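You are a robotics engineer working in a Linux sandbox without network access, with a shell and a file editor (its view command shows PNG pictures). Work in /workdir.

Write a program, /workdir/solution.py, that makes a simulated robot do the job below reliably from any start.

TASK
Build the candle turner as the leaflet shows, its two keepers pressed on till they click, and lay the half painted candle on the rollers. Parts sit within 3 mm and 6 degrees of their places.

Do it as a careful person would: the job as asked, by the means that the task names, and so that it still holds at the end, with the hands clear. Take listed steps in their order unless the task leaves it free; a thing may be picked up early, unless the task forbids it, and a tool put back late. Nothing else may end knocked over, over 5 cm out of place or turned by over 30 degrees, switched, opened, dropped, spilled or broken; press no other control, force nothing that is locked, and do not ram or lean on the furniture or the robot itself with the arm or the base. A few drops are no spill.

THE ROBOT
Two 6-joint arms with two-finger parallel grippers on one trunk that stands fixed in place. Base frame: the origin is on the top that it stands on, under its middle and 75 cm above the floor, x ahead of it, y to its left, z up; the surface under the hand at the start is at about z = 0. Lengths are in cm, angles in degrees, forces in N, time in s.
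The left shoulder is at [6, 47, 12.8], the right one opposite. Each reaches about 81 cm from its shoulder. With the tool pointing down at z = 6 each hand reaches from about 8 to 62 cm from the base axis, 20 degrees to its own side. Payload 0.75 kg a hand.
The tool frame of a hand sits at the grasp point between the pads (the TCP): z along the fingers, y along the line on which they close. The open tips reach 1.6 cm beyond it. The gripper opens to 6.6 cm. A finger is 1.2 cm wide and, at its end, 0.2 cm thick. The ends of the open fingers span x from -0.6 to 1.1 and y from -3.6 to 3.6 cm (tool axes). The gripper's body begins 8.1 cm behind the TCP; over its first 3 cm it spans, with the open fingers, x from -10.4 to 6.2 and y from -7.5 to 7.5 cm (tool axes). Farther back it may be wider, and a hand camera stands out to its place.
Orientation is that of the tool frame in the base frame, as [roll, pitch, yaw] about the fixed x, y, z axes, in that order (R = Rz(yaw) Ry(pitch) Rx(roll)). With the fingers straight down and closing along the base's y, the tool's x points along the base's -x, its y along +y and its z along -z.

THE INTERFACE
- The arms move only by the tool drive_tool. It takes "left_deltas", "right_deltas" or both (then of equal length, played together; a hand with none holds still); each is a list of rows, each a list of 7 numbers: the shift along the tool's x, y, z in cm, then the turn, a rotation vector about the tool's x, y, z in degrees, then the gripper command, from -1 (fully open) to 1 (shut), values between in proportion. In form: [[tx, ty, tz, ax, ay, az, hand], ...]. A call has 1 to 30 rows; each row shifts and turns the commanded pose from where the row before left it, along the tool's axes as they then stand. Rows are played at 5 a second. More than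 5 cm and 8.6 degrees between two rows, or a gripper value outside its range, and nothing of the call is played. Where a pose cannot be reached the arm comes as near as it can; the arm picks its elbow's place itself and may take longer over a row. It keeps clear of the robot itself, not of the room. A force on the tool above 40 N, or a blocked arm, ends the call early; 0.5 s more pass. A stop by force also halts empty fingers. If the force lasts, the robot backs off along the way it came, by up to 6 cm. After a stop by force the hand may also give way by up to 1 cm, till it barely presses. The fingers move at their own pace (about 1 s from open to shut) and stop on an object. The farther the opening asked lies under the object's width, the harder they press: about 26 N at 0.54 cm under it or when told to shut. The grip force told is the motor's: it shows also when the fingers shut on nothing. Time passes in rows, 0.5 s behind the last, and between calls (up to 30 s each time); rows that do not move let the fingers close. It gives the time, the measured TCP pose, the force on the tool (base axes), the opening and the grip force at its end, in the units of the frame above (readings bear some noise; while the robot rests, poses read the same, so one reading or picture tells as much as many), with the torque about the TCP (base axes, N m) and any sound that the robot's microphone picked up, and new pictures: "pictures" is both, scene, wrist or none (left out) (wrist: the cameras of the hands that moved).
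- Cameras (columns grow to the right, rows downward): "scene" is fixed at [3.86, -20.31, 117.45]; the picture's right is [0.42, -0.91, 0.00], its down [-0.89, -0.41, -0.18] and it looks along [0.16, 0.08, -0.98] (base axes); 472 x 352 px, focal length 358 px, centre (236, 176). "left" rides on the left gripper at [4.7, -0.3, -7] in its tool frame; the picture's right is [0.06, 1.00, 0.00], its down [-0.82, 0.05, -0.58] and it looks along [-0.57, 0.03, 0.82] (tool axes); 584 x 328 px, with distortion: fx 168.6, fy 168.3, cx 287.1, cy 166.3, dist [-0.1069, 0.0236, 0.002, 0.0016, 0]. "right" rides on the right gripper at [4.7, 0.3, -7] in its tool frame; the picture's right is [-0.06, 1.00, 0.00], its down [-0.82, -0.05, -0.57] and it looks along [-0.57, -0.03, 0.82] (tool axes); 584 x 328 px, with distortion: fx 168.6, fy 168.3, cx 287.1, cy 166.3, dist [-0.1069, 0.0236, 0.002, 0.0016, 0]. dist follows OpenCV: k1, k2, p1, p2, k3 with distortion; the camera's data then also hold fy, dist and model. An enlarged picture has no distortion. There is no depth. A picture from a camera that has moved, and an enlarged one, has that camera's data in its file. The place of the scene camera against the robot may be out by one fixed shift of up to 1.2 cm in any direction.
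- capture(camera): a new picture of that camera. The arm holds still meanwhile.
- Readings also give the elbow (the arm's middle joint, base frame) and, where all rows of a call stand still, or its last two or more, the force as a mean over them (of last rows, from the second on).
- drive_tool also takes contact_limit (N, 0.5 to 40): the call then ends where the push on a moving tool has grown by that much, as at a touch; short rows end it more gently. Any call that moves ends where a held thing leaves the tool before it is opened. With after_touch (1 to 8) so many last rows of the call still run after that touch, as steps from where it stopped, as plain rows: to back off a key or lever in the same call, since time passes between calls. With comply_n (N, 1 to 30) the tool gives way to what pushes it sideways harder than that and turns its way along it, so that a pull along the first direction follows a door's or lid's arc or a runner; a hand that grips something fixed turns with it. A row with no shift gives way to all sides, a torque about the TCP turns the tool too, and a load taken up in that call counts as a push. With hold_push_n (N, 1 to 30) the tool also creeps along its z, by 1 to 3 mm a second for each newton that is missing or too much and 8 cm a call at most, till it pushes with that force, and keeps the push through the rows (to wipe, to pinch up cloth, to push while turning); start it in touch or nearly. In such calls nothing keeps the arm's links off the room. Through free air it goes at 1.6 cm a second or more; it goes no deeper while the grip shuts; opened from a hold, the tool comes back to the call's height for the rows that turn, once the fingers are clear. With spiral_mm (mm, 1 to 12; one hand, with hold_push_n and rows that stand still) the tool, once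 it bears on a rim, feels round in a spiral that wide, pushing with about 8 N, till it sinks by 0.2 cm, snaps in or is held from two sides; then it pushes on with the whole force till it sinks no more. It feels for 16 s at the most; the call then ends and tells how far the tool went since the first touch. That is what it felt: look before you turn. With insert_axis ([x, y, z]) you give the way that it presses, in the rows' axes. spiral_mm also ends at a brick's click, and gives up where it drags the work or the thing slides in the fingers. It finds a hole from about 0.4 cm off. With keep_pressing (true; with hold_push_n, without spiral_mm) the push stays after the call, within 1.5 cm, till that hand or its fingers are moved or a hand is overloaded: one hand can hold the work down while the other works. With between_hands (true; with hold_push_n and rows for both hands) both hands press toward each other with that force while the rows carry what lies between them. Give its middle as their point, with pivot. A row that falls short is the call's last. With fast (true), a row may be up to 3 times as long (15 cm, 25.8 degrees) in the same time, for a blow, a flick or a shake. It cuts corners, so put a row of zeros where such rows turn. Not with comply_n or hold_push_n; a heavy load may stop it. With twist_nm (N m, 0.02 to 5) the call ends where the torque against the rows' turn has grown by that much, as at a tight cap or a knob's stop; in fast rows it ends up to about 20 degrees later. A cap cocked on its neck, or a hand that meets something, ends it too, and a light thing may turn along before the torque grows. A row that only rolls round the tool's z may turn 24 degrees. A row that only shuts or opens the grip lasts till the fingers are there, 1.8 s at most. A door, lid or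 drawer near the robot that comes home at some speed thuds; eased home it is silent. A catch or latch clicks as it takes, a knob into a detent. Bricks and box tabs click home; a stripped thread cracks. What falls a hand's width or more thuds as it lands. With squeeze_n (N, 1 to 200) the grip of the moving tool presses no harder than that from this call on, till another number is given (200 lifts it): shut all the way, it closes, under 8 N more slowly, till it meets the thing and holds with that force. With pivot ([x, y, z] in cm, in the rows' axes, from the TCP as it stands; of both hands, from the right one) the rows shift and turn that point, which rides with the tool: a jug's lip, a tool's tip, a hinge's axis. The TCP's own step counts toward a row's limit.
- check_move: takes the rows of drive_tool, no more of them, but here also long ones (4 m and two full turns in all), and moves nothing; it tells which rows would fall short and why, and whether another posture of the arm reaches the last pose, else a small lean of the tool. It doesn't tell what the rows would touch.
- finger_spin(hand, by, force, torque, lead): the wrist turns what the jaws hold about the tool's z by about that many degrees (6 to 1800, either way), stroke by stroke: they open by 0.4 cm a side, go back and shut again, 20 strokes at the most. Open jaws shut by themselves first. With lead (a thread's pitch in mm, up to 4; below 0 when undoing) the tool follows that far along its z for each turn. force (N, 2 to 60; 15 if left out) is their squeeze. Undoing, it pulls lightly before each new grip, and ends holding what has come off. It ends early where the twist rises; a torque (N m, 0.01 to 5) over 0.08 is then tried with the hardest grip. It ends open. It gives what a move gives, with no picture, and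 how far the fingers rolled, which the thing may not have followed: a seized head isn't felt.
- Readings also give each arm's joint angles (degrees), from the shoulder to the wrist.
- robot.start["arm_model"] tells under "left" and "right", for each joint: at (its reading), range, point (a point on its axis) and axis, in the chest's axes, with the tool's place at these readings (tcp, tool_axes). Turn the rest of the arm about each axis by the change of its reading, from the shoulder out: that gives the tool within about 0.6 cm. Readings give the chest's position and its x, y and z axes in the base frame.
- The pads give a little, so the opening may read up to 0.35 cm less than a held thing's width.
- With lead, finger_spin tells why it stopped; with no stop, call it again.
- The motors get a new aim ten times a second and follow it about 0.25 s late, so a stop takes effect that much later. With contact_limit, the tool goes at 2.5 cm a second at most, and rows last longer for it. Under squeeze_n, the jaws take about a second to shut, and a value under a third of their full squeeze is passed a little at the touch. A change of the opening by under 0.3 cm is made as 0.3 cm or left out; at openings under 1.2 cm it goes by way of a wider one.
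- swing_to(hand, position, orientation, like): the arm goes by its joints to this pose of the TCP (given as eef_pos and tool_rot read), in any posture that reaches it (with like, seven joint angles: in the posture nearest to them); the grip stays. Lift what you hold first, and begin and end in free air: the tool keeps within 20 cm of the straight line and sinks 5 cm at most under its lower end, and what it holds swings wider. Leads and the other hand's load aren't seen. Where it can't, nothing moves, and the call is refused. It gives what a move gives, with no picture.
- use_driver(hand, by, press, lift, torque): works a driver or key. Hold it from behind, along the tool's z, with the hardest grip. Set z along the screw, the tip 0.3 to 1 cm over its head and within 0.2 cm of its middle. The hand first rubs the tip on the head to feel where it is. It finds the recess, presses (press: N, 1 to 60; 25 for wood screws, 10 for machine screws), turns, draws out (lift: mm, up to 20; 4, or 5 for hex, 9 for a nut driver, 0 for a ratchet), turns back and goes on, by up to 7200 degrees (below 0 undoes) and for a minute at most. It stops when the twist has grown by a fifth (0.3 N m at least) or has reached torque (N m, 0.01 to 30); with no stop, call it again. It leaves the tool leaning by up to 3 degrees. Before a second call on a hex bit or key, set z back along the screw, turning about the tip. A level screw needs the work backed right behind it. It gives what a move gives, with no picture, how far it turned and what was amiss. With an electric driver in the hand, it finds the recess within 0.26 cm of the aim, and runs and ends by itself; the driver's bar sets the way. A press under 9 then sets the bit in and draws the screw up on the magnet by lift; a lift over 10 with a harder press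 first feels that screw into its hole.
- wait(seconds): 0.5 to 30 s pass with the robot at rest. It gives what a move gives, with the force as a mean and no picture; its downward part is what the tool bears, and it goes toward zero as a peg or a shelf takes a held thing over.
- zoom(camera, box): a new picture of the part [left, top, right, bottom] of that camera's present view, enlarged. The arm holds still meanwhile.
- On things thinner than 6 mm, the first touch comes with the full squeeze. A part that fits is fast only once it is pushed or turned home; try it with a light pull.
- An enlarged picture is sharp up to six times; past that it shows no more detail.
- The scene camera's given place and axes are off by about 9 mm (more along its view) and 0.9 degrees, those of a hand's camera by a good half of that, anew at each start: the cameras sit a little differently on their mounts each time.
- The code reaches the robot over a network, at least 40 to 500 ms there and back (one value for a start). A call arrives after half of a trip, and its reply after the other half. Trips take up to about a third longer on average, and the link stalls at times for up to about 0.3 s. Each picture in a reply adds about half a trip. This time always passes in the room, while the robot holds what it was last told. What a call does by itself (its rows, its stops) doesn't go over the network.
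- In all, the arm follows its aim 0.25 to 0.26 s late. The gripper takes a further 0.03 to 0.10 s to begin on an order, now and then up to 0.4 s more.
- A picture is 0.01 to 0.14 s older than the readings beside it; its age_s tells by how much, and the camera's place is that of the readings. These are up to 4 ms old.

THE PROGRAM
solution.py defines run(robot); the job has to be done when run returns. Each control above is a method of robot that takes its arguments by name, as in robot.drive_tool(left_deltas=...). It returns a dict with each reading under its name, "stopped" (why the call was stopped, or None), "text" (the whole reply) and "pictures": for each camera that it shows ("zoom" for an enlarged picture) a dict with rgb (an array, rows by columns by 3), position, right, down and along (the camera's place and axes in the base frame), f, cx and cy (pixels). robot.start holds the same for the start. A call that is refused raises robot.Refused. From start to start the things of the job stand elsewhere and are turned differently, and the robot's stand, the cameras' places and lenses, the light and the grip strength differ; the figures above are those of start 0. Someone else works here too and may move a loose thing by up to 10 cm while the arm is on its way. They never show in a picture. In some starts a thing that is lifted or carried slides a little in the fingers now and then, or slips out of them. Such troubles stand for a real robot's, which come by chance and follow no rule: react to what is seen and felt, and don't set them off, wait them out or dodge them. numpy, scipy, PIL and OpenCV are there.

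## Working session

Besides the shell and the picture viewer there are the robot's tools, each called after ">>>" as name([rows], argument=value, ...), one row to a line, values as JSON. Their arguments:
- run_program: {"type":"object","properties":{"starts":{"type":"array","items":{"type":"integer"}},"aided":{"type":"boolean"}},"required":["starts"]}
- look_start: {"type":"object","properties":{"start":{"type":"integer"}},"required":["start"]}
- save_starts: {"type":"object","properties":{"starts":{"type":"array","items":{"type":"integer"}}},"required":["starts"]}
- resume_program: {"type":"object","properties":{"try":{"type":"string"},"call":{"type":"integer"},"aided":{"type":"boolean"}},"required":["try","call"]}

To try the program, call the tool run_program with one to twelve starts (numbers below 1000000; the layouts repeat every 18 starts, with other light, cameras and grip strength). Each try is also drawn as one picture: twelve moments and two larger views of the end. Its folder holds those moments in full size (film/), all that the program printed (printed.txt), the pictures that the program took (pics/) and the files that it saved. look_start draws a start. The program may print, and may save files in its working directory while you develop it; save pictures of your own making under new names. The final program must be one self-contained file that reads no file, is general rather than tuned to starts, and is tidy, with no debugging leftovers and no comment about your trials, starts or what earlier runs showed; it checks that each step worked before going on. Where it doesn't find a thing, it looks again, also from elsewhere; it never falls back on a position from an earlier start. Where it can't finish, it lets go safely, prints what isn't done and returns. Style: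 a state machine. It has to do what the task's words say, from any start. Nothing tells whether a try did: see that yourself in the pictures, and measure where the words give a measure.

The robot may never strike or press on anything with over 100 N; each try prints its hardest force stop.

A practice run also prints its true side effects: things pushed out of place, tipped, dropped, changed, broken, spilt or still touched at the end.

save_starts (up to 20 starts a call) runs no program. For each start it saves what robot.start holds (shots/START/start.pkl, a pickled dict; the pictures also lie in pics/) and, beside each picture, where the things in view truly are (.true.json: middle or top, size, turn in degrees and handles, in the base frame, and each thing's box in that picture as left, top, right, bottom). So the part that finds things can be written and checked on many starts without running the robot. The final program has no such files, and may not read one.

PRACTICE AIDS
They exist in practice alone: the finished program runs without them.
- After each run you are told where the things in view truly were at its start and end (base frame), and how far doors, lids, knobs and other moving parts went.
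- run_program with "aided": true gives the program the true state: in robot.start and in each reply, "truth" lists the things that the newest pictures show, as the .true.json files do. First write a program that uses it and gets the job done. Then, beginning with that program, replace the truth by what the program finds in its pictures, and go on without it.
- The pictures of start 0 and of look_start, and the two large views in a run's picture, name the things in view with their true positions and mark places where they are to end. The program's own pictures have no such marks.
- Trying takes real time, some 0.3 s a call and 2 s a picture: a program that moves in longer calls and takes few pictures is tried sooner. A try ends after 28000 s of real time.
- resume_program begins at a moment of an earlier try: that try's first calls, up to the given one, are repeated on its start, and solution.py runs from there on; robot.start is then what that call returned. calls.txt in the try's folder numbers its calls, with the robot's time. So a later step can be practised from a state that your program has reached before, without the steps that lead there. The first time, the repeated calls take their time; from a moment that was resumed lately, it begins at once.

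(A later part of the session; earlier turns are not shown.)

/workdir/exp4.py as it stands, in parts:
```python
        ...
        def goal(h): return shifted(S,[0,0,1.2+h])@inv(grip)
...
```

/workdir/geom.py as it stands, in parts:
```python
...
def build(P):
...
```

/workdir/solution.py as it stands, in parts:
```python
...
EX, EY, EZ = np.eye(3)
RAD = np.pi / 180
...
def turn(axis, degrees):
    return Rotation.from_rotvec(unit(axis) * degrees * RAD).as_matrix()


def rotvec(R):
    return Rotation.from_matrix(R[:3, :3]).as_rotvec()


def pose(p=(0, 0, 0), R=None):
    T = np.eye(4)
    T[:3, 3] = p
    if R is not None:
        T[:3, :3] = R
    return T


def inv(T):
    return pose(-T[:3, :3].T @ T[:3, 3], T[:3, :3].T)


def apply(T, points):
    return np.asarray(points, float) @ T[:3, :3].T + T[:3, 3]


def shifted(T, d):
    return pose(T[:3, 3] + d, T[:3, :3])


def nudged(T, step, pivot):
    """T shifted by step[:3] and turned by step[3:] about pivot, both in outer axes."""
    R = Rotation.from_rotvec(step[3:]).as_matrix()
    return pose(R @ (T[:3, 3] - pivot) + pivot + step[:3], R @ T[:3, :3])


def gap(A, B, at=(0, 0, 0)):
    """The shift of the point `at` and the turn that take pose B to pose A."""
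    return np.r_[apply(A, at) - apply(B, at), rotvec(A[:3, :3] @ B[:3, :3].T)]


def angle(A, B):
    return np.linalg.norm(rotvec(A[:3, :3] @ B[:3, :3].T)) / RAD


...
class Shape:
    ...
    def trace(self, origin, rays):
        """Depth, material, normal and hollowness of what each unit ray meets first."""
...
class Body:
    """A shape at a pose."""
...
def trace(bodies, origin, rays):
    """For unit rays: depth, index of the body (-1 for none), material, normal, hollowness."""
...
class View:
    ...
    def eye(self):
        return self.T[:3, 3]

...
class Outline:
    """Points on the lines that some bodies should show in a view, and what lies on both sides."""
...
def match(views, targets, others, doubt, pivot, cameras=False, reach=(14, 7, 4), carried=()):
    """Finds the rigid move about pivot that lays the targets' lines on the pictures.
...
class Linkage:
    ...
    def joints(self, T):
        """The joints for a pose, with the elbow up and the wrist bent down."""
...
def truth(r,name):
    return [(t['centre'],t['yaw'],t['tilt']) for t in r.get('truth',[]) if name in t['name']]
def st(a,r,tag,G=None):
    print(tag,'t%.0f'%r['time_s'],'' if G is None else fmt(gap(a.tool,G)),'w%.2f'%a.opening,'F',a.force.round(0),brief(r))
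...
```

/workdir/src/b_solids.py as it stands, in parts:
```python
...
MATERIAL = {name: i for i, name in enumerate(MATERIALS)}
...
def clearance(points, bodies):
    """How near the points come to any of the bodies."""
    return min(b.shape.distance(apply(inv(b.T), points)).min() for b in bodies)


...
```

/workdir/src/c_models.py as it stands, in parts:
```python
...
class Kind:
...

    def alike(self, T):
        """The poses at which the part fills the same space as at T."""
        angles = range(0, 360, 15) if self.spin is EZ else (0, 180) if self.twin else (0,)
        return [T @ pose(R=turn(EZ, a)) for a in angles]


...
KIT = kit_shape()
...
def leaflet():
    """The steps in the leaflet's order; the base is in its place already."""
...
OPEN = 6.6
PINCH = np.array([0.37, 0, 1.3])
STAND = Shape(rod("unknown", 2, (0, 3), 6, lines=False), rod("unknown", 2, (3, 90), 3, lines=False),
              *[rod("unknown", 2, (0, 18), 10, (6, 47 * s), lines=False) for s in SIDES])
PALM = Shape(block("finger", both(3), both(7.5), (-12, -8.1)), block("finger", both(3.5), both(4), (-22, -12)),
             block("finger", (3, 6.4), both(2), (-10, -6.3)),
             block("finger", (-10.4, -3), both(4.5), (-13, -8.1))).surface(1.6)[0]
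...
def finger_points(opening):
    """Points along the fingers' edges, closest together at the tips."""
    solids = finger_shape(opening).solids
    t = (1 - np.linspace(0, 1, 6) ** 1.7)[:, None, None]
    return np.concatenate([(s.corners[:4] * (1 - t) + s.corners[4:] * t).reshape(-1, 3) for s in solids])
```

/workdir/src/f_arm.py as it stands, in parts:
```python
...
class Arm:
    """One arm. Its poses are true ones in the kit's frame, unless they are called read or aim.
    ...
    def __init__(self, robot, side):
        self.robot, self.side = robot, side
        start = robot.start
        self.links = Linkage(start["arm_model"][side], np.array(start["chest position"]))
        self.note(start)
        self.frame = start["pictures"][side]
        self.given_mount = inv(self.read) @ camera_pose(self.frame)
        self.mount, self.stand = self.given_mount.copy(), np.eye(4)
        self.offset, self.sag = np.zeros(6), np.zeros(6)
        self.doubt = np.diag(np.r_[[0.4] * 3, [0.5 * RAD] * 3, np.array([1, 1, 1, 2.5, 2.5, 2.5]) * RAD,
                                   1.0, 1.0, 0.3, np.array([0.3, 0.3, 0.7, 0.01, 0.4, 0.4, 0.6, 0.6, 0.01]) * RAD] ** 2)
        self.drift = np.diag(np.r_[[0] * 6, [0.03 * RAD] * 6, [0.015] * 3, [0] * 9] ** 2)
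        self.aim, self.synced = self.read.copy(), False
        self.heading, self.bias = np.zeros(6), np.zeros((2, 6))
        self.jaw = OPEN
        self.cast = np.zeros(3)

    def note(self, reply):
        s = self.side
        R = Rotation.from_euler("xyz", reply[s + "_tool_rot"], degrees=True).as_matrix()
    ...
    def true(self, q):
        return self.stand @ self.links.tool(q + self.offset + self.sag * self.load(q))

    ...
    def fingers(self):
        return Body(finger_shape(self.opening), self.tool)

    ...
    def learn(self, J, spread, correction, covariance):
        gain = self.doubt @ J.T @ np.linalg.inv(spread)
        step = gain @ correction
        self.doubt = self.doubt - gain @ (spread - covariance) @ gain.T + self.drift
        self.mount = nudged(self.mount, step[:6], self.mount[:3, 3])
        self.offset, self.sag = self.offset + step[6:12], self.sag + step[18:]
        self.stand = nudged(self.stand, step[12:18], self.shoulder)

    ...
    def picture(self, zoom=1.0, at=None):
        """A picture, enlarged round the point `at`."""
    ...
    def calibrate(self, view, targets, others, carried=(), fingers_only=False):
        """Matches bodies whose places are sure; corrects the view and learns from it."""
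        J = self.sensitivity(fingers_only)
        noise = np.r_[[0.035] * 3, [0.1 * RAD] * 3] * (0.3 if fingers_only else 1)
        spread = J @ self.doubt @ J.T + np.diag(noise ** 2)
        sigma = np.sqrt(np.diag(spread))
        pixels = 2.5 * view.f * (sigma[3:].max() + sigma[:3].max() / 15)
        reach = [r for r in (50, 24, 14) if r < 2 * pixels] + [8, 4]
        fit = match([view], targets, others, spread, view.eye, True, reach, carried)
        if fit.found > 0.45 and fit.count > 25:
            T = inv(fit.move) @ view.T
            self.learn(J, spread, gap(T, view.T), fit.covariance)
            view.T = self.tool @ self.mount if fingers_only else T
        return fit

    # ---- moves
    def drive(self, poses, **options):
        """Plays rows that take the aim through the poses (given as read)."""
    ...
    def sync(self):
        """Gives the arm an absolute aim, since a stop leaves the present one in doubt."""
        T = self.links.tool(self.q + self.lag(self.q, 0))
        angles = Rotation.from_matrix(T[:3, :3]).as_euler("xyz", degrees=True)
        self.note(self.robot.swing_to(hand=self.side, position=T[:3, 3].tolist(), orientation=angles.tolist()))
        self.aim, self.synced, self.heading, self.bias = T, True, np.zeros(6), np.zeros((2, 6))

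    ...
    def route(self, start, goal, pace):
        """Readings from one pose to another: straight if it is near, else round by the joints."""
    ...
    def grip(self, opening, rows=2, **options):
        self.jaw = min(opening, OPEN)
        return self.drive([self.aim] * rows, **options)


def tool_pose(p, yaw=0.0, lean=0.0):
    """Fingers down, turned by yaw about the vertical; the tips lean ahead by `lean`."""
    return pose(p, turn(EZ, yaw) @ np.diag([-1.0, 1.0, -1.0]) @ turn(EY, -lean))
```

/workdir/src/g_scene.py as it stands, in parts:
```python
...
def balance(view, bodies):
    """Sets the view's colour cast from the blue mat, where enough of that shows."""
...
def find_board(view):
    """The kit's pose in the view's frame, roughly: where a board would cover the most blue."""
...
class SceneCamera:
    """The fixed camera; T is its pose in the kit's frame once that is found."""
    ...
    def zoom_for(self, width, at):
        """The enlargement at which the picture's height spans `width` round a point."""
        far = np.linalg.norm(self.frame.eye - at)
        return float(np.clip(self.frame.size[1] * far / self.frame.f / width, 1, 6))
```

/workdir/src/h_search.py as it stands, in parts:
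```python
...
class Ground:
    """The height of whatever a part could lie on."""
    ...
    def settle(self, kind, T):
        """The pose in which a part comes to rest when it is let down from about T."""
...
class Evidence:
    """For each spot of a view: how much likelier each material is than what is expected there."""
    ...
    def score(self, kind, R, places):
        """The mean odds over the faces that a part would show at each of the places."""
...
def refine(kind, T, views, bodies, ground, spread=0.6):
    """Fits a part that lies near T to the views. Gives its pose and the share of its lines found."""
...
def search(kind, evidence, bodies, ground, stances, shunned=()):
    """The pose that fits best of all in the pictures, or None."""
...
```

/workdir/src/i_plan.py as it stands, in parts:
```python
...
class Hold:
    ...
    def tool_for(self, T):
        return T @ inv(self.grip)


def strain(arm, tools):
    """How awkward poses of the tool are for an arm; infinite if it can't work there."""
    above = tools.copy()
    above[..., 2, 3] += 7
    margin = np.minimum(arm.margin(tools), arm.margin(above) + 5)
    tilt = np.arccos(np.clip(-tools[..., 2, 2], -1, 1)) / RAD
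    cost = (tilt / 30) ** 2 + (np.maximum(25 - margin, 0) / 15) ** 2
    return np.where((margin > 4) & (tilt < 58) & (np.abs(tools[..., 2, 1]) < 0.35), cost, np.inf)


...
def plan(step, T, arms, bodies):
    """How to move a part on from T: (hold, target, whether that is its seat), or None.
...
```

```bash
cd /workdir; python3 - <<'E'
s=open('src/i_plan.py').read()
s=s.replace('''    cost = (tilt / 30) ** 2 + (np.maximum(25 - margin, 0) / 15) ** 2
''','''    roll = arm.links.joints(inv(arm.stand) @ tools)[..., 5]
    cost = (tilt / 30) ** 2 + (np.maximum(25 - margin, 0) / 15) ** 2 + 0.04 * roll ** 2
''')
open('src/i_plan.py','w').write(s)
E
cat > src/j_machine.py <<'E'
# ----------------------------------------------------------------------------- the job


class Part(Body):
    """A part of the kit; T is None while its place isn't known."""

    def __init__(self, kind):
        super().__init__(kind.shape, None)
        self.kind, self.seated, self.tumbled = kind, False, False
        self.shunned = []


class Dropped(Exception):
    """The part has left the fingers."""


class Builder:
    """The state machine. Each state is a method that returns the next state."""

    TRIES = 8

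    def __init__(self, robot):
        self.arms = {side: Arm(robot, side) for side in ("left", "right")}
        self.scene = SceneCamera(robot)
        self.steps = leaflet()
        self.parts = [Part(step.kind) for step in self.steps]
        self.kit = Body(KIT, np.eye(4))
        self.stand = None
        self.board = Ground([self.kit])
        self.arm = self.step = self.part = self.hold = self.target = None
        self.ready, self.holding = set(), False

    def run(self):
        state = self.set_up
        while state:
            try:
                state = state()
            except Dropped:
                state = self.recover

    # ---- what is where

    def others(self):
        """Everything that is known, but for the part in work."""
        return [self.kit, self.stand] + [p for p in self.parts if p.T is not None and p is not self.part]

    def everything(self):
        lying = self.part is not None and self.part.T is not None and not self.holding
        return self.others() + [self.part] * lying

    def ground(self):
        return Ground([p for p in self.others() if isinstance(p, Part) and p.seated] + [self.stand], self.board)

    @property
    def load(self):
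        return Body(self.part.shape, self.arm.tool @ self.hold.grip)

    def look(self, at, zoom=1.3):
        """A picture from the working hand, its pose corrected against the kit."""
        arm = self.arm
        view = arm.picture(zoom, at)
        carried = [arm.fingers] + ([self.load] if self.holding else [])
        arm.cast = balance(view, self.everything() + carried)
        view.sure = arm.calibrate(view, [self.kit], self.everything(), carried)
        view.fingers = arm.fingers
        return view

    def overview(self):
        """Enlarged pictures of the whole workplace from the scene camera."""
        spots = [np.array([x, y, 1.0]) for x in (-18, 6) for y in (-26, 1, 28)]
        return [self.scene.picture(self.scene.zoom_for(40, p), p) for p in spots]

    def seek(self, part, views):
        """Searches the views for a part; true if it is found."""
        known = [b for b in self.everything() if b is not part]
        evidence = [Evidence(v, known) for v in views]
        T = search(part.kind, evidence, known, self.ground(), part.kind.hypotheses(part.tumbled), part.shunned)
        if T is not None:
            part.T = T
        return T is not None

    # ---- moves

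    def travel(self, goal):
        """Takes the working hand up, across and down to a pose, no higher than it has to."""
        arm, start = self.arm, self.arm.tool
        points = np.r_[PALM[::2], finger_points(max(arm.jaw, arm.opening))[::2]]
        if self.holding:
            points = np.r_[points, apply(self.hold.grip, self.part.kind.hull)]
        bodies = self.everything()
        for level in min(start[2, 3], goal[2, 3]) + np.arange(0, 20, 1.5):
            a, b = (shifted(T, max(level - T[2, 3], 0) * EZ) for T in (start, goal))
            poses = [a] + [arm.true(q) for q in arm.route(a, b, 2.5)]
            if clearance(np.concatenate([apply(T, points) for T in poses]), bodies) > 1.6:
                break
        arm.move(*[a] * (a[2, 3] > start[2, 3] + 0.01), b)
        self.check_hold()
        if b[2, 3] > goal[2, 3] + 0.01:
            self.move(goal, pace=1.8)

    def move(self, goal, pace=1.0, **options):
        reply = self.arm.move(goal, pace=pace, **options)
        self.check_hold()
        return reply

    def rise(self, height, pace=1.3):
        self.move(shifted(self.arm.tool, height * EZ), pace)

    def check_hold(self):
        if self.holding and self.arm.opening < self.hold.width - 0.6:
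            raise Dropped

    def park(self):
        if self.arm:
            self.travel(self.arm.stand @ self.arm.park)
            self.arm = None

    def use(self, arm):
        """Makes an arm the working one; on its first use it learns where it truly is."""
        if arm is not self.arm:
            self.park()
            self.arm = arm
        if arm.side in self.ready:
            return
        spots = {"right": [((-6, -10, 16), 0, 10), ((-3, 2, 14), 40, 10), ((-2, -6, 13), -10, -5)],
                 "left": [((-6, 20, 17), -30, 10), ((-3, 16, 16), -60, 20), ((-8, 18, 14), -20, 15)]}[arm.side]
        good = 0
        for i, spot in enumerate(spots * 2):
            self.travel(tool_pose(*spot))
            if i == 0:
                arm.calibrate(arm.picture(1.6, arm.tool[:3, 3]), [arm.fingers], [], fingers_only=True)
            good += self.look(apply(arm.tool, [2, 0, 8])).sure
            if good == 3:
                break
        self.ready.add(arm.side)

    def let_go(self, spread=1.2):
        self.part.T = self.load.T
        self.holding = False
        self.arm.grip(self.hold.width + spread)
        self.rise(3.0, pace=0.9)

    def feel_load(self, view):
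        """Finds from a picture how the part sits in the fingers."""
        tool = view.T @ inv(self.arm.mount)
        axes = np.kron(np.eye(2), tool[:3, :3])
        bodies = self.others() + [Body(view.fingers.shape, tool)]
        best = None
        for slide, twist, reach in ((0.15, 2.5, (12, 6, 4)), (0.6, 10, (36, 18, 9, 4))):
            body = Body(self.part.shape, tool @ self.hold.grip)
            doubt = axes @ np.diag([slide, 0.05, slide, 1 * RAD, twist * RAD, 1 * RAD]) ** 2 @ axes.T
            fit = match([view], [body], bodies, doubt, apply(tool, PINCH), reach=reach)
            if best is None or fit.found > best.found + 0.08:
                best = fit
        if best.found > 0.3:
            self.hold.grip = inv(tool) @ best.move @ tool @ self.hold.grip
        return best.found

    def miss(self, T):
        """How far a pose of the part is from its seat: sideways, upward, and in degrees."""
        kind, seat = self.part.kind, self.step.seat
        d = apply(T, kind.shape.centre) - apply(seat, kind.shape.centre)
        if kind.spin is None:
            off = min(angle(T, S) for S in kind.alike(seat))
        else:
            along = (T[:3, :3] @ kind.spin) @ kind.spin
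            off = np.arccos(min(abs(along) if kind.twin else along, 1)) / RAD
        return np.linalg.norm(d[:2]), d[2], off

    # ---- states

    def set_up(self):
        """Clears the view, finds the kit and takes stock of the parts."""
        for arm in self.arms.values():
            arm.sync()
            arm.move(arm.park)
        kit = self.scene.find_kit(self.kit)
        if kit is None:
            print("The kit's board could not be found.")
            return None
        self.stand = Body(STAND, inv(kit))
        for arm in self.arms.values():
            arm.stand = inv(kit)
        views = self.overview()
        evidence = [Evidence(v, self.others()) for v in views]
        for part in self.parts:
            taken = [p.centre for p in self.parts if p.T is not None and p.kind is part.kind]
            part.T = search(part.kind, evidence, self.others(), self.board, part.kind.hypotheses(False), taken)
        return self.choose

    def choose(self):
        """Takes up the first step that is still open."""
        self.part = None
        self.step = next((s for s in self.steps if s.part is None), None)
        if self.step is None:
            return self.finish
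        loose = [p for p in self.parts if p.kind is self.step.kind and not p.seated]
        self.part = min(loose, key=lambda p: 30 if p.T is None else np.linalg.norm(p.centre - self.step.seat[:3, 3] * [1, 3, 1]))
        return self.find if self.part.T is None else self.prepare

    def find(self):
        """Looks for the part: from the scene camera, then with each hand from several places."""
        self.part.T = None
        self.park()
        if self.seek(self.part, self.overview()):
            return self.prepare
        for side, spots in (("right", [(-2, -24), (-4, 0), (-22, -12)]), ("left", [(-4, 26), (-20, 24)])):
            self.use(self.arms[side])
            self.arm.jaw = OPEN
            for x, y in spots:
                self.travel(tool_pose((x, y, 20), 0, 5))
                if self.seek(self.part, [self.look(apply(self.arm.tool, [2, 0, 8]), 1.0)]):
                    return self.prepare
        return self.retry(self.find)

    def retry(self, state):
        self.step.tries += 1
        return state if self.step.tries < self.TRIES else self.finish

    def prepare(self):
        """Decides how to take the part and where to."""
        way = plan(self.step, self.part.T, self.arms, self.others())
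        if way is None:
            self.part.shunned.append(self.part.centre)
            return self.retry(self.find)
        self.hold, self.target, self.final = way
        return self.approach

    def approach(self):
        """Brings the open hand over the part and makes sure of its place."""
        part, hold = self.part, self.hold
        self.use(hold.arm)
        self.arm.jaw = OPEN
        self.travel(shifted(hold.tool_for(part.T), 7 * EZ))
        views, ground, planned = [], self.ground(), part.T
        for height in (2.5, 0):
            views.append(self.look(part.centre))
            bodies = self.others() + [views[-1].fingers]
            T, found = refine(part.kind, part.T, views[-1:], bodies, ground, 0.6 if height else 0.25)
            if found < 0.35:
                if height == 0:
                    self.rise(6)
                self.arm.grip(OPEN)
                if not self.seek(part, [self.look(part.centre, 1.0)]):
                    return self.retry(self.find)
                return self.retry(self.prepare)
            part.T = T
            if np.linalg.norm(gap(T, planned)[:3]) > 1.5 or angle(T, planned) > 15:
                return self.retry(self.prepare)
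            self.arm.jaw = hold.opening
            self.move(shifted(hold.tool_for(part.T), height * EZ), pace=1.2 if height else 0.8)
        return self.grasp

    def grasp(self):
        """Shuts the fingers on the part and lifts it."""
        arm, hold = self.arm, self.hold
        if arm.tool[2, 3] < hold.tool_for(self.part.T)[2, 3] + 0.45:
            arm.grip(0, rows=3)
            if -0.45 < arm.opening - hold.width < 0.3:
                off = gap(inv(arm.tool) @ self.part.T, hold.grip, apply(inv(hold.grip), PINCH))
                hold.grip = nudged(hold.grip, off * [1, 0, 1, 0, 1, 0], PINCH)
                self.holding = True
                self.rise(2.5)
                return self.bring if self.final else self.set_down
            arm.grip(hold.opening)
        self.rise(4)
        return self.retry(self.approach)

    def lower(self, heights):
        """Comes down over the target in stages, with a look at part and target at each."""
        self.travel(self.hold.tool_for(shifted(self.target, (heights[0] + 1.3) * EZ)))
        for height in heights:
            self.move(self.hold.tool_for(shifted(self.target, height * EZ)), pace=0.6)
            self.feel_load(self.look(self.load.centre, 1.0 if self.part.shape.size > 6 else 1.3))

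    def set_down(self):
        """Puts the part down at a place from which it can be taken better."""
        self.lower([1.5])
        self.move(self.hold.tool_for(shifted(self.target, 0.5 * EZ)), pace=0.5)
        self.move(self.hold.tool_for(shifted(self.target, -0.1 * EZ)), pace=0.3, free=False)
        self.let_go(min(self.hold.opening - self.hold.width, 1.8))
        self.part.T = self.board.settle(self.part.kind, self.part.T)
        return self.prepare

    def bring(self):
        """Brings the part over its seat."""
        self.lower([self.step.entry + 1.2, self.step.entry + 0.45])
        return self.insert if self.step.push else self.lay

    def lay(self):
        """Lets a round part down into its bed."""
        for height in ((self.step.entry + self.step.drop) / 2, self.step.drop):
            self.move(self.hold.tool_for(shifted(self.target, height * EZ)), pace=0.35, free=False)
        self.feel_load(self.look(self.load.centre, 1.0))
        sideways, high, off = self.miss(self.load.T)
        if high > self.step.drop + 0.45 and self.retry(self.bring) == self.bring:
            self.rise(2)
            return self.bring
        self.let_go(0.7)
        return self.check

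    def push(self, force, rows=3, **options):
        down = (-self.arm.tool[2, :3]).tolist()
        reply = self.arm.drive([self.arm.aim] * rows, hold_push_n=force, insert_axis=down, **options)
        self.check_hold()
        return reply

    def insert(self):
        """Lowers the part onto its seat, feels for the way in and pushes it home."""
        step = self.step
        self.move(self.hold.tool_for(shifted(self.target, (step.entry - 0.35) * EZ)), pace=0.3, free=False)
        self.push(step.push, spiral_mm=4)
        self.feel_load(self.look(self.load.centre, 1.0 if self.part.shape.size > 6 else 1.3))
        sideways, high, off = self.miss(self.load.T)
        if high > 0.5 * step.entry and self.retry(self.bring) == self.bring:
            self.rise(2)
            return self.bring
        self.let_go()
        return self.check

    def check(self):
        """Looks whether the part sits in its place."""
        part = self.part
        self.arm.jaw = OPEN
        self.rise(3)
        view = self.look(part.centre)
        body = Body(part.shape, min(part.kind.alike(self.step.seat), key=lambda S: angle(S, part.T)))
        fit = match([view], [body], self.others() + [view.fingers], [0.3, 0.3, 0.3, 2 * RAD, 2 * RAD, 2 * RAD],
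                    body.centre, reach=(10, 6, 4))
        part.T = fit.move @ body.T
        sideways, high, off = self.miss(part.T)
        if fit.found > 0.3 and sideways < 0.3 and abs(high) < 0.3 and off < 4:
            part.seated, self.step.part = True, part
            return self.choose
        return self.finish

    def recover(self):
        """After a drop: clears the hand and has the part looked for."""
        self.holding = False
        self.part.T, self.part.tumbled = None, True
        self.arm.grip(OPEN)
        self.rise(5)
        return self.retry(self.find)

    def finish(self):
        self.park()
        for step in self.steps:
            if step.part is None:
                print("Not done:", step.name)


def run(robot):
    Builder(robot).run()
E
python3 - <<'E'
s=open('/workdir/src/g_scene.py').read()
s+='''    def find_kit(self, kit):
        """Finds the kit's pose in the robot's frame, or None, and the camera's own in the kit's."""
        view = self.picture()
        self.frame.T = view.T = inv(find_board(view)) @ self.given
        self.cast = balance(view, [kit])
        fit = match([view], [kit], [], [1.5, 1.5, 0.5, 0.5 * RAD, 0.5 * RAD, 2 * RAD], np.zeros(3), True)
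        self.frame.T = inv(fit.move) @ view.T
        views = [self.picture(self.zoom_for(42, p), p) for p in np.array([[0, y, 1] for y in (-22, 0, 22)])]
        fit = match(views, [kit], [], [0.5, 0.5, 0.5, 0.5 * RAD, 0.5 * RAD, RAD], np.zeros(3), True, (10, 6, 4))
        self.frame.T = inv(fit.move) @ self.frame.T
        if fit.found < 0.3:
            return None
        T = self.given @ inv(self.frame.T)
        return pose(T[:3, 3] * [1, 1, 0], turn(EZ, rotvec(T)[2] / RAD))


'''
s=s.replace("1, 6))\n\n\n    def find_kit","1, 6))\n\n    def find_kit")
open('/workdir/src/g_scene.py','w').write(s)
s=open('/workdir/src/f_arm.py').read()
s=s.replace('''        self.cast = np.zeros(3)

    def note''','''        self.cast = np.zeros(3)
        self.park = tool_pose((26, 52 if side == "left" else -52, 25), 0)

    def note''')
s=s.replace('''"""Matches bodies whose places are sure; corrects the view and learns from it."""''','''"""Matches bodies whose places are sure. If they show, corrects the view and learns from it."""''')
s=s.replace('''        if fit.found > 0.45 and fit.count > 25:
            T = inv(fit.move) @ view.T
            self.learn(J, spread, gap(T, view.T), fit.covariance)
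            view.T = self.tool @ self.mount if fingers_only else T
        return fit
''','''        if fit.found < 0.45 or fit.count < 25:
            return False
        T = inv(fit.move) @ view.T
        self.learn(J, spread, gap(T, view.T), fit.covariance)
        view.T = self.tool @ self.mount if fingers_only else T
        return True
''')
open('/workdir/src/f_arm.py','w').write(s)
s=open('/workdir/src/c_models.py').read()
s=s.replace('''    def alike(self, T):''','''    def hypotheses(self, tumbled):
        """The upward axes to look for."""
        return [up for up, turns in self.stances if turns == 0 or tumbled or self.spin is EZ and turns == 1]

    def alike(self, T):''')
open('/workdir/src/c_models.py','w').write(s)
E
cp dev.py dev_old.py
cat > dev.py <<'E'


# ---- dev only
import pickle as _pk, time as _time, traceback as _tb, sys as _sys
np.set_printoptions(suppress=True,linewidth=200,precision=2)
_T=[None];_out=[];SNAP=True
def say(*a):
    t=_T[0];_out.append('%3d %4.0f '%(len(t.log)-1,t.t)+' '.join(str(x) for x in a))
class Tap:
    def __init__(s,robot):
        s._r=robot;s.start=robot.start;s.Refused=robot.Refused;s.log=[('start',{},s._strip(robot.start))];s.extra=[];s.t=0
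    def _strip(s,r):
        r=dict(r);r['pictures']={k:{a:b for a,b in p.items() if a!='rgb'} for k,p in r.get('pictures',{}).items()};return r
    def __getattr__(s,name):
        f=getattr(s._r,name)
        def call(**k):
            try: r=f(**k)
            except s.Refused as e:
                s.log.append((name,k,str(e)));say('REFUSED',name,e);raise
            s.log.append((name,k,s._strip(r)));s.t=r.get('time_s',s.t)
            if name!='zoom' and brief(r): say('   !',brief(r))
            return r
        return call
    def save(s): _pk.dump((s.log,s.extra),open('log.pkl','wb'));open('trace.txt','w').write('\n'.join(_out)+'\n')
def brief(reply):
    keep=[l for l in reply['text'].split('\n') if not l.startswith(('left_','right_','chest','time_s','left joints','right joints'))]
    return ' | '.join(keep)
def fmt(d): return '%s %s'%(d[:3].round(2),(d[3:]/RAD).round(1))
def draw(view,targets,others=(),scale=2,img=None,col=(0,255,0)):
    if img is None: img=cv2.resize(view.rgb[:,:,::-1],None,fx=scale,fy=scale,interpolation=cv2.INTER_CUBIC).copy()
    o=Outline(view,targets,others,spacing=4,limit=3000)
    for uv,pl in zip(o.uv,o.plain):
        p=((uv+.5)*scale-.5)*16
        cv2.circle(img,(int(p[0]),int(p[1])),12,(0,255,255) if pl else col,-1,cv2.LINE_AA,4)
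    return img
def snap(v,targets,others=(),tag=''):
    if SNAP: cv2.imwrite('ov%03d_%s.jpg'%(len(_T[0].log)-1,tag),draw(v,targets,others,scale=1.5),[1,80])
def _wrap(owner,name):
    def deco(g):
        f=owner[name] if isinstance(owner,dict) else getattr(owner,name)
        def w(*a,**k): return g(f,*a,**k)
        w.__name__=name
        if isinstance(owner,dict): owner[name]=w
        else: setattr(owner,name,w)
    return deco
_last={};_ev=[]
def pdesc(T): return 'None' if T is None else '%s r%s'%(T[:3,3].round(2),(rotvec(T)/RAD).round(0))
for _n in [n for n in 'set_up choose find prepare approach grasp set_down bring lay insert check recover finish press review inspect'.split() if hasattr(Builder,n)]:
    def _g(f,s,_n=_n):
        say('==',_n,s.step.name if s.step else '', 'tries %d'%s.step.tries if s.step and s.step.tries else '');return f(s)
    _wrap(Builder,_n)(_g)
@_wrap(globals(),'match')
def _(f,*a,**k):
    r=f(*a,**k);_last['fit']=r;return r
@_wrap(globals(),'plan')
def _(f,step,T,*a):
    r=f(step,T,*a)
    if r: 
        G=r[0].tool_for(T);say('  plan',r[0].arm.side,pdesc(T),'tilt %.0f w%.1f open %.1f'%(np.arccos(-G[2,2])/RAD,r[0].width,r[0].opening),'seat' if r[2] else pdesc(r[1]))
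    return r
@_wrap(globals(),'search')
def _(f,kind,*a,**k):
    _last['insearch']=1;r=f(kind,*a,**k);_last['insearch']=0;say('  search ->',pdesc(r));return r
@_wrap(globals(),'refine')
def _(f,kind,T,views,bodies,*a,**k):
    r=f(kind,T,views,bodies,*a,**k)
    if not _last.get('insearch'): say('  refine %.2f'%r[1],fmt(gap(r[0],T,kind.shape.centre)),pdesc(r[0]));snap(views[-1],[Body(kind.shape,r[0])],bodies,'refine')
    return r
@_wrap(Arm,'calibrate')
def _(f,s,v,*a,**k):
    T=v.T;r=f(s,v,*a,**k);say('  cal %.2f %d'%(_last['fit'].found,_last['fit'].count),fmt(gap(v.T,T)),'' if r else 'FAILED');return r
@_wrap(Arm,'move')
def _(f,s,*g,**k):
    r=f(s,*g,**k);say('  move',s.side[0],s.tool[:3,3].round(1),fmt(gap(s.tool,g[-1],PINCH)),'w%.2f'%s.opening,s.force.round(0));return r
@_wrap(Arm,'grip')
def _(f,s,*g,**k):
    r=f(s,*g,**k);say('  grip w%.2f'%s.opening,r[s.side+'_finger_force']);return r
@_wrap(Builder,'feel_load')
def _(f,s,v):
    g=s.hold.grip;r=f(s,v);tool=v.T@inv(s.arm.mount)
    say('  load %.2f'%r,fmt(gap(s.hold.grip,g,apply(inv(g),PINCH))),'vs target',fmt(gap(s.load.T,s.target)))
    snap(v,[Body(s.part.shape,tool@s.hold.grip)]+s.others(),[Body(v.fingers.shape,tool)],'load');return r
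@_wrap(Builder,'miss')
def _(f,s,T):
    r=f(s,T);say('  miss %.2f %.2f %.1f'%r,'fit %.2f'%_last['fit'].found);return r
@_wrap(Builder,'retry')
def _(f,s,st):
    _ev.append('%s:%s'%(s.step.name,st.__name__));return f(s,st)
@_wrap(Builder,'look')
def _(f,s,*a,**k):
    v=f(s,*a,**k);_last['view']=v;return v
def run(robot):
    t=_T[0]=Tap(robot)
    try: Builder(t).run()
    except Exception: say(_tb.format_exc());print(_tb.format_exc()[-600:])
    finally: t.save();print('retries',_ev)
E
cat > replay.py <<'E'
"""python3 replay.py RUN_DIR [upto]: replays a run's replies to the present code, in tmp/replay."""
import sys,os,glob,pickle,shutil,numpy as np
from PIL import Image
class End(BaseException): pass
class Fake:
    class Refused(Exception): pass
    def __init__(s,d,upto=10**9):
        s.d=os.path.abspath(d);s.log=pickle.load(open(d+'/log.pkl','rb'))[0];s.i=0;s.upto=upto;s.start=s.fill(0)
    def fill(s,i):
        r=dict(s.log[i][2]);r['pictures']={k:dict(p,rgb=np.array(Image.open('%s/pics/%03d_%s.png'%(s.d,i,k)).convert('RGB'))) for k,p in r['pictures'].items()};return r
    def __getattr__(s,name):
        def call(**k):
            s.i+=1
            if s.i>=min(len(s.log),s.upto) or s.log[s.i][0]!=name: raise End('call %d: %s'%(s.i,name))
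            if isinstance(s.log[s.i][2],str): raise s.Refused(s.log[s.i][2])
            return s.fill(s.i)
        return call
def code(own=None):
    g={};exec(compile(open(own).read() if own else ''.join(open(f).read() for f in sorted(glob.glob('/workdir/src/*.py'))+['/workdir/dev.py']),'sol','exec'),g);return g
if __name__=='__main__':
    r=Fake(sys.argv[1],int(sys.argv[2]) if len(sys.argv)>2 else 10**9);g=code()
    shutil.rmtree('/workdir/tmp/replay',ignore_errors=True);os.makedirs('/workdir/tmp/replay');os.chdir('/workdir/tmp/replay')
    try: g['run'](r)
    except End as e: print('ended',e)
E
cat > build.sh <<'E'
#!/bin/bash
# usage: build.sh [dev [tail]]   (no argument: the final program)
cd /workdir; if [ -z "$1" ]; then cat src/*.py > solution.py; else shift; cat src/*.py dev.py "$@" > solution.py; fi
python3 -m py_compile solution.py
E
./build.sh dev
```

```text
(no output)
```

>>> run_program(starts=[0])

```text
start 0: the program ran to its end; ended at 10 s after 14 calls; force stops 0; side effects: none; picture: runs/010_start0/film.png
truly, at the start (base frame, cm): end post middle [38.0, 1.0, 4.4], turned -90.0 degrees; end post middle [38.0, -34.0, 4.4], turned -90.0 degrees; plain roller middle [29.0, 7.5, 3.0], turned -180.0 degrees; drive roller middle [23.0, 7.1, 3.0], turned 2.0 degrees; hand rest middle [12.1, -28.9, 1.5], turned -79.0 degrees; half painted candle middle [29.0, -41.1, 2.8], turned 0.0 degrees; lacquer pot middle [11.4, -6.9, 1.8], turned -60.0 degrees; axle keeper middle [32.5, 8.0, 1.7], turned -8.0 degrees; axle keeper middle [46.0, -47.0, 1.7], turned -15.0 degrees; tea towel middle [37.2, 45.0, 0.3], its own corners [[48.6, 61.7, 0.1], [48.1, 61.5, 0.3], [48.2, 60.9, 0.4], [48.2, 60.4, 0.6]], 26% lying open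; turner base middle [33.0, -16.5, 2.6], turned -90.0 degrees
truly, at the end (base frame, cm): end post middle [38.0, 1.0, 4.4], turned -90.0 degrees; end post middle [38.0, -34.0, 4.4], turned -90.0 degrees; plain roller middle [29.0, 7.5, 3.0], turned -180.0 degrees; drive roller middle [23.0, 7.1, 3.0], turned 2.0 degrees; hand rest middle [12.1, -28.9, 1.5], turned -79.0 degrees; half painted candle middle [29.0, -41.1, 2.8], turned 0.0 degrees; lacquer pot middle [11.4, -6.9, 1.8], turned -60.0 degrees; axle keeper middle [32.5, 8.0, 1.7], turned -8.0 degrees; axle keeper middle [46.0, -47.0, 1.7], turned -15.0 degrees; tea towel middle [37.2, 45.0, 0.3], its own corners [[48.6, 61.7, 0.1], [48.1, 61.5, 0.3], [48.2, 60.9, 0.4], [48.2, 60.4, 0.6]], 26% lying open; turner base middle [33.0, -16.5, 2.6], turned -90.0 degrees; turner kit board middle [33.5, -16.5, 1.5], turned -90.0 degrees
 %d'%s.step.tries if s.step and s.step.tries else '');return f(s)
                                                                                                                  ~^^^
  File "solution.py", line 1479, in approach
    self.use(hold.arm)
    ~~~~~~~~^^^^^^^^^^
  File "solution.py", line 1376, in use
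    self.travel(tool_pose(*spot))
    ~~~~~~~~~~~^^^^^^^^^^^^^^^^^^
  File "solution.py", line 1343, in travel
    arm.move(*[a] * (a[2, 3] > start[2, 3] + 0.01), b)
              ~~~~^~~~~~~~~~~~~~~~~~~~~~~~~~~~~~~~
TypeError: can't multiply sequence by non-int of type 'numpy.bool'

retries []
```

```bash
cd /workdir; cat runs/010_start0/trace.txt | head -30; sed -i 's/arm.move(\*\[a\] \* (a\[2, 3\] > start\[2, 3\] + 0.01), b)/arm.move(*([a, b] if a[2, 3] > start[2, 3] + 0.01 else [b]))/' src/j_machine.py; ./build.sh dev
```

```text
  0    0 == set_up  
  2    3   move l [25.9 52.  25. ] [-0.06  0.05 -0.  ] [-0.  0.  0.] w6.60 [6. 1. 3.]
  4    6   move r [ 26.1 -52.   25.2] [0.06 0.05 0.17] [ 0.  -0.3  0.1] w6.60 [5. 0. 5.]
 14    6   search -> [  5.02 -17.57   0.9 ] r[-0. -0.  0.]
 14    6   search -> None
 14    6   search -> [-10.02  24.51   2.94] r[-1.  0. -0.]
 14    6   search -> None
 14    6   search -> [ 12.93 -30.46   0.9 ] r[-1.  0. 74.]
 14    6   search -> [-0.56 24.51  0.89] r[-0. -0. 82.]
 14    6   search -> [-21.01 -12.3   -0.  ] r[-0.  0. 11.]
 14    6   search -> [-21.69   9.55   0.  ] r[ 0. -0.  0.]
 14    6   search -> None
 14    6 == choose  
 14    6 == prepare right post 
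 14    6   plan right [  5.02 -17.57   0.9 ] r[-0. -0.  0.] tilt 0 w1.4 open 3.2 seat
 14    6 == approach right post 
 14    6 Traceback (most recent call last):
  File "solution.py", line 1694, in run
    try: Builder(t).run()
         ~~~~~~~~~~~~~~^^
  File "solution.py", line 1284, in run
    state = state()
  File "solution.py", line 1641, in w
    def w(*a,**k): return g(f,*a,**k)
                          ~^^^^^^^^^^
  File "solution.py", line 1650, in _g
    say('==',_n,s.step.name if s.step else '', 'tries %d'%s.step.tries if s.step and s.step.tries else '');return f(s)
                                                                                                                  ~^^^
  File "solution.py", line 1479, in approach
    self.use(hold.arm)
```

>>> run_program(starts=[0])

```text
start 0: the program ran to its end; ended at 347 s after 192 calls; force stops 0; side effects: none; picture: runs/011_start0/film.png
truly, at the start (base frame, cm): end post middle [38.0, 1.0, 4.4], turned -90.0 degrees; end post middle [38.0, -34.0, 4.4], turned -90.0 degrees; plain roller middle [29.0, 7.5, 3.0], turned -180.0 degrees; drive roller middle [23.0, 7.1, 3.0], turned 2.0 degrees; hand rest middle [12.1, -28.9, 1.5], turned -79.0 degrees; half painted candle middle [29.0, -41.1, 2.8], turned 0.0 degrees; lacquer pot middle [11.4, -6.9, 1.8], turned -60.0 degrees; axle keeper middle [32.5, 8.0, 1.7], turned -8.0 degrees; axle keeper middle [46.0, -47.0, 1.7], turned -15.0 degrees; tea towel middle [37.2, 45.0, 0.3], its own corners [[48.6, 61.7, 0.1], [48.1, 61.5, 0.3], [48.2, 60.9, 0.4], [48.2, 60.4, 0.6]], 26% lying open; turner base middle [33.0, -16.5, 2.6], turned -90.0 degrees
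truly, at the end (base frame, cm): end post middle [38.0, 1.0, 4.4], turned -90.0 degrees; end post middle [34.5, -25.1, 5.0], turned -90.0 degrees; plain roller middle [29.0, 7.5, 3.0], turned -180.0 degrees; drive roller middle [22.9, 7.1, 3.0], turned 0.0 degrees; hand rest middle [12.1, -28.9, 1.5], turned -79.0 degrees; half painted candle middle [29.0, -41.1, 2.8], turned 0.0 degrees; lacquer pot middle [11.4, -6.9, 1.8], turned -60.0 degrees; axle keeper middle [32.5, 8.0, 1.7], turned -8.0 degrees; axle keeper middle [46.0, -47.0, 1.7], turned -15.0 degrees; tea towel middle [37.2, 45.0, 0.3], its own corners [[48.6, 61.7, 0.1], [48.1, 61.5, 0.3], [48.2, 60.9, 0.4], [48.2, 60.4, 0.6]], 26% lying open; turner base middle [33.0, -16.6, 2.6], turned -90.0 degrees; turner kit board middle [33.5, -16.5, 1.5], turned -90.0 degrees
Not done: left post
Not done: drive roller
Not done: plain roller
Not done: right keeper
Not done: left keeper
Not done: hand rest
Not done: lacquer pot
Not done: candle
retries ['left post:find', 'left post:find', 'left post:find', 'left post:find', 'left post:find', 'left post:find', 'left post:find', 'left post:find']
```

```bash
cd /workdir; sed -n 14,62p runs/011_start0/trace.txt; cat > tmp/sdbg.py <<'E'
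import sys,os;sys.path.insert(0,'/workdir')
import replay,numpy as np,cv2
r=replay.Fake(sys.argv[1],15);g=replay.code();globals().update({k:v for k,v in g.items() if not k.startswith('__')})
g['SNAP']=False
t=g['_T'][0]=Tap(r);b=Builder(t)
EV=[]
oi=Evidence.__init__
def ni(s,*a): oi(s,*a);EV.append(s)
Evidence.__init__=ni
orf=g['refine']
def rf(kind,T,views,*a,**k):
    o=orf(kind,T,views,*a,**k)
    print('   try',pdesc(T),'s0 %.2f'%max(e.score(kind,T[:3,:3],T[None,:3,3])[0] for e in EV),'->',pdesc(o[0]),'found %.2f'%o[1],'s %.2f'%max(e.score(kind,o[0][:3,:3],o[0][None,:3,3])[0] for e in EV));return o
g['refine']=rf
os_=g['search']
def se(kind,*a):
    print([k for k,v in g.items() if v is kind][0]);return os_(kind,*a)
g['search']=se
b.set_up()
rows=[]
for e in EV:
    im=e.view.rgb[:,:,::-1]
    def m(names): return cv2.resize(np.uint8(np.clip(e.odds[[MATERIAL[n] for n in names]].max(0)*60+100,0,255)),im.shape[1::-1],interpolation=0)
    rows.append(np.hstack([im,np.dstack([m(['grey']),m(['wax','mint']),m(['wood'])]),np.dstack([m(['rubber']),m(['felt']),m(['walnut'])])]))
cv2.imwrite('/workdir/tmp/m.png',np.vstack(rows));print(b.scene.cast)
E
python3 tmp/sdbg.py runs/011_start0
```

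```text
 14    6 == prepare right post 
 14    6   plan right [  5.02 -17.57   0.9 ] r[-0. -0.  0.] tilt 0 w1.4 open 3.2 seat
 14    6 == approach right post 
 15   33   move r [ -5.8 -10.   15.8] [ 0.17 -0.02 -0.17] [-0.3  0.4  0.1] w6.60 [1. 1. 4.]
 16   33   cal 0.93 130 [ 0.45 -0.05 -0.15] [-0.  -0.1 -0.3] 
 17   33   cal 0.74 398 [-0.42 -0.68  0.08] [1.1 1.8 0.7] 
 18   37   move r [-3.  2. 14.] [-0.01  0.05 -0.03] [ 0.2 -0.3 -0.1] w6.60 [-4. -6. -2.]
 19   37   cal 0.81 481 [ 0.16 -0.07 -0.01] [0.1 0.1 0. ] 
 20   40   move r [-2.  -6.  13.1] [-0.04  0.02  0.13] [-0.1  0.1  0. ] w6.60 [ 5.  4. -2.]
 21   40   cal 0.76 418 [-0.   -0.   -0.01] [-0.   0.1  0.1] 
 22   43   move r [  5.4 -17.3  13.5] [-0.    0.23  0.1 ] [-0.1  0.1  0.2] w6.60 [-7. -3. -1.]
 23   43   cal 0.77 267 [ 0.    0.   -0.02] [-0. -0. -0.] 
 23   43   refine 0.69 [0.02 0.08 0.03] [ 0.9 -0.4 -0.7] [  5.06 -17.43   0.93] r[ 1. -1. -0.]
 24   46   move r [  5.5 -17.4   8.9] [0.12 0.07 0.01] [-0.3  0.4  0. ] w3.20 [1. 1. 4.]
 25   46   cal 0.79 209 [ 0.01  0.   -0.03] [ 0. -0. -0.] 
 25   46   refine 0.69 [ 0.01 -0.05 -0.04] [-0.6  0.3  0.3] [  5.05 -17.52   0.89] r[-0. -0. -0.]
 26   48   move r [  5.3 -17.5   6.4] [-0.05 -0.02 -0.04] [-0.  -0.3  0.5] w3.20 [1. 1. 3.]
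 26   48 == grasp right post 
 27   50   grip w1.31 25.8
 28   51   move r [  5.2 -17.4   8.8] [-0.05  0.13  0.05] [-0.   0.   0.2] w1.31 [ 1.  1. -6.]
 28   51 == bring right post 
 29   53   move r [ 1.8 -8.2 10.5] [0.03 0.27 0.  ] [-0.2  0.4  0.4] w1.31 [-6. -5. -2.]
 30   55   move r [ 1.8 -8.4  9.2] [ 0.06  0.09 -0.07] [-0.2  0.  -0.2] w1.31 [2. 2. 3.]
 31   55   cal 0.74 210 [ 0.01 -0.01 -0.  ] [-0.  0. -0.] 
 31   55   load 0.56 [-0.   -0.02 -0.  ] [-0.6 -0.4 -0.1] vs target [0.08 0.02 2.21] [ 0.4 -0.4 -0.1]
 32   56   move r [ 1.8 -8.5  8.6] [ 0.05 -0.01  0.15] [ 0.3 -0.4 -0.2] w1.31 [1. 2. 3.]
 33   56   cal 0.71 194 [ 0.01  0.02 -0.  ] [ 0. -0. -0.] 
 33   56   load 0.57 [ 0.    0.01 -0.  ] [-0.2  0.   0. ] vs target [0.08 0.01 1.8 ] [ 0.5 -0.3 -0.2]
 33   56 == insert right post 
 34   59   move r [ 1.8 -8.5  7.8] [-0.01  0.    0.16] [ 0.  -0.1  0.3] w1.29 [-3. -2.  6.]
 35   77    ! the right tool went since the first touch: [-0.03, -0.09, -0.19]
 36   77   cal 0.57 159 [0.03 0.05 0.02] [-0.   0.  -0.1] 
 36   77   load 0.60 [-0.04  0.   -0.19] [ 0.5 -0.2 -0. ] vs target [ 0.12 -0.06 -0.04] [-0.1 -0.8  0.4]
 36   77   miss 0.09 -0.04 0.9 fit 0.58
 37   80   grip w2.60 0.1
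 38   81   move r [ 1.5 -8.6  8.5] [-0.28 -0.08 -1.11] [-1.   1.3  0.2] w2.60 [ 0.  1. -6.]
 38   81 == check right post 
 39   83   move r [ 1.5 -8.6 11. ] [-0.07 -0.02 -0.52] [-0.6  0.7  0. ] w6.60 [ 0. -0. -6.]
 40   83   cal 0.73 332 [0.04 0.02 0.03] [-0.   0.1 -0. ] 
 40   83   miss 0.12 -0.05 1.2 fit 0.61
 40   83 == choose right post 
 40   83 == find left post 
 41   87   move r [ -6.9 -35.3  24.9] [-0.07  0.44  0.01] [-1.   0.9  0.1] w6.60 [ 6. -0.  3.]
 47   87   search -> None
 48   93   move r [ -1.9 -24.   19.2] [ 0.05 -0.03 -0.78] [-1.3  1.6 -0.3] w6.60 [ 1. -0.  4.]
 49   93   cal 0.67 328 [-0.02 -0.02 -0.  ] [-0.   0.1 -0.1] 
 49   93   search -> None
 50   97   move r [-4.   0.1 18.9] [-0.01  0.06 -1.09] [-1.3  1.  -0.3] w6.60 [-4. -7. -4.]
 51   97   cal 0.67 355 [-0.03  0.02 -0.  ] [-0.1 -0.   0.1] Traceback (most recent call last):
  File "/workdir/tmp/sdbg.py", line 19, in <module>
    b.set_up()
    ~~~~~~~~^^
  File "sol", line 1641, in w
  File "sol", line 1650, in _g
  File "sol", line 1424, in set_up
  File "sol", line 989, in find_kit
  File "sol", line 978, in picture
  File "sol", line 1617, in call
  File "/workdir/replay.py", line 16, in call
    return s.fill(s.i)
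           ~~~~~~^^^^^
  File "/workdir/replay.py", line 10, in fill
    r=dict(s.log[i][2]);r['pictures']={k:dict(p,rgb=np.array(Image.open('%s/pics/%03d_%s.png'%(s.d,i,k)).convert('RGB'))) for k,p in r['pictures'].items()};return r
                                                             ~~~~~~~~~~^^^^^^^^^^^^^^^^^^^^^^^^^^^^^^^^^
    fp = builtins.open(filename, "rb")
FileNotFoundError: [Errno 2] No such file or directory: '/workdir/runs/011_start0/pics/005_zoom.png'
```

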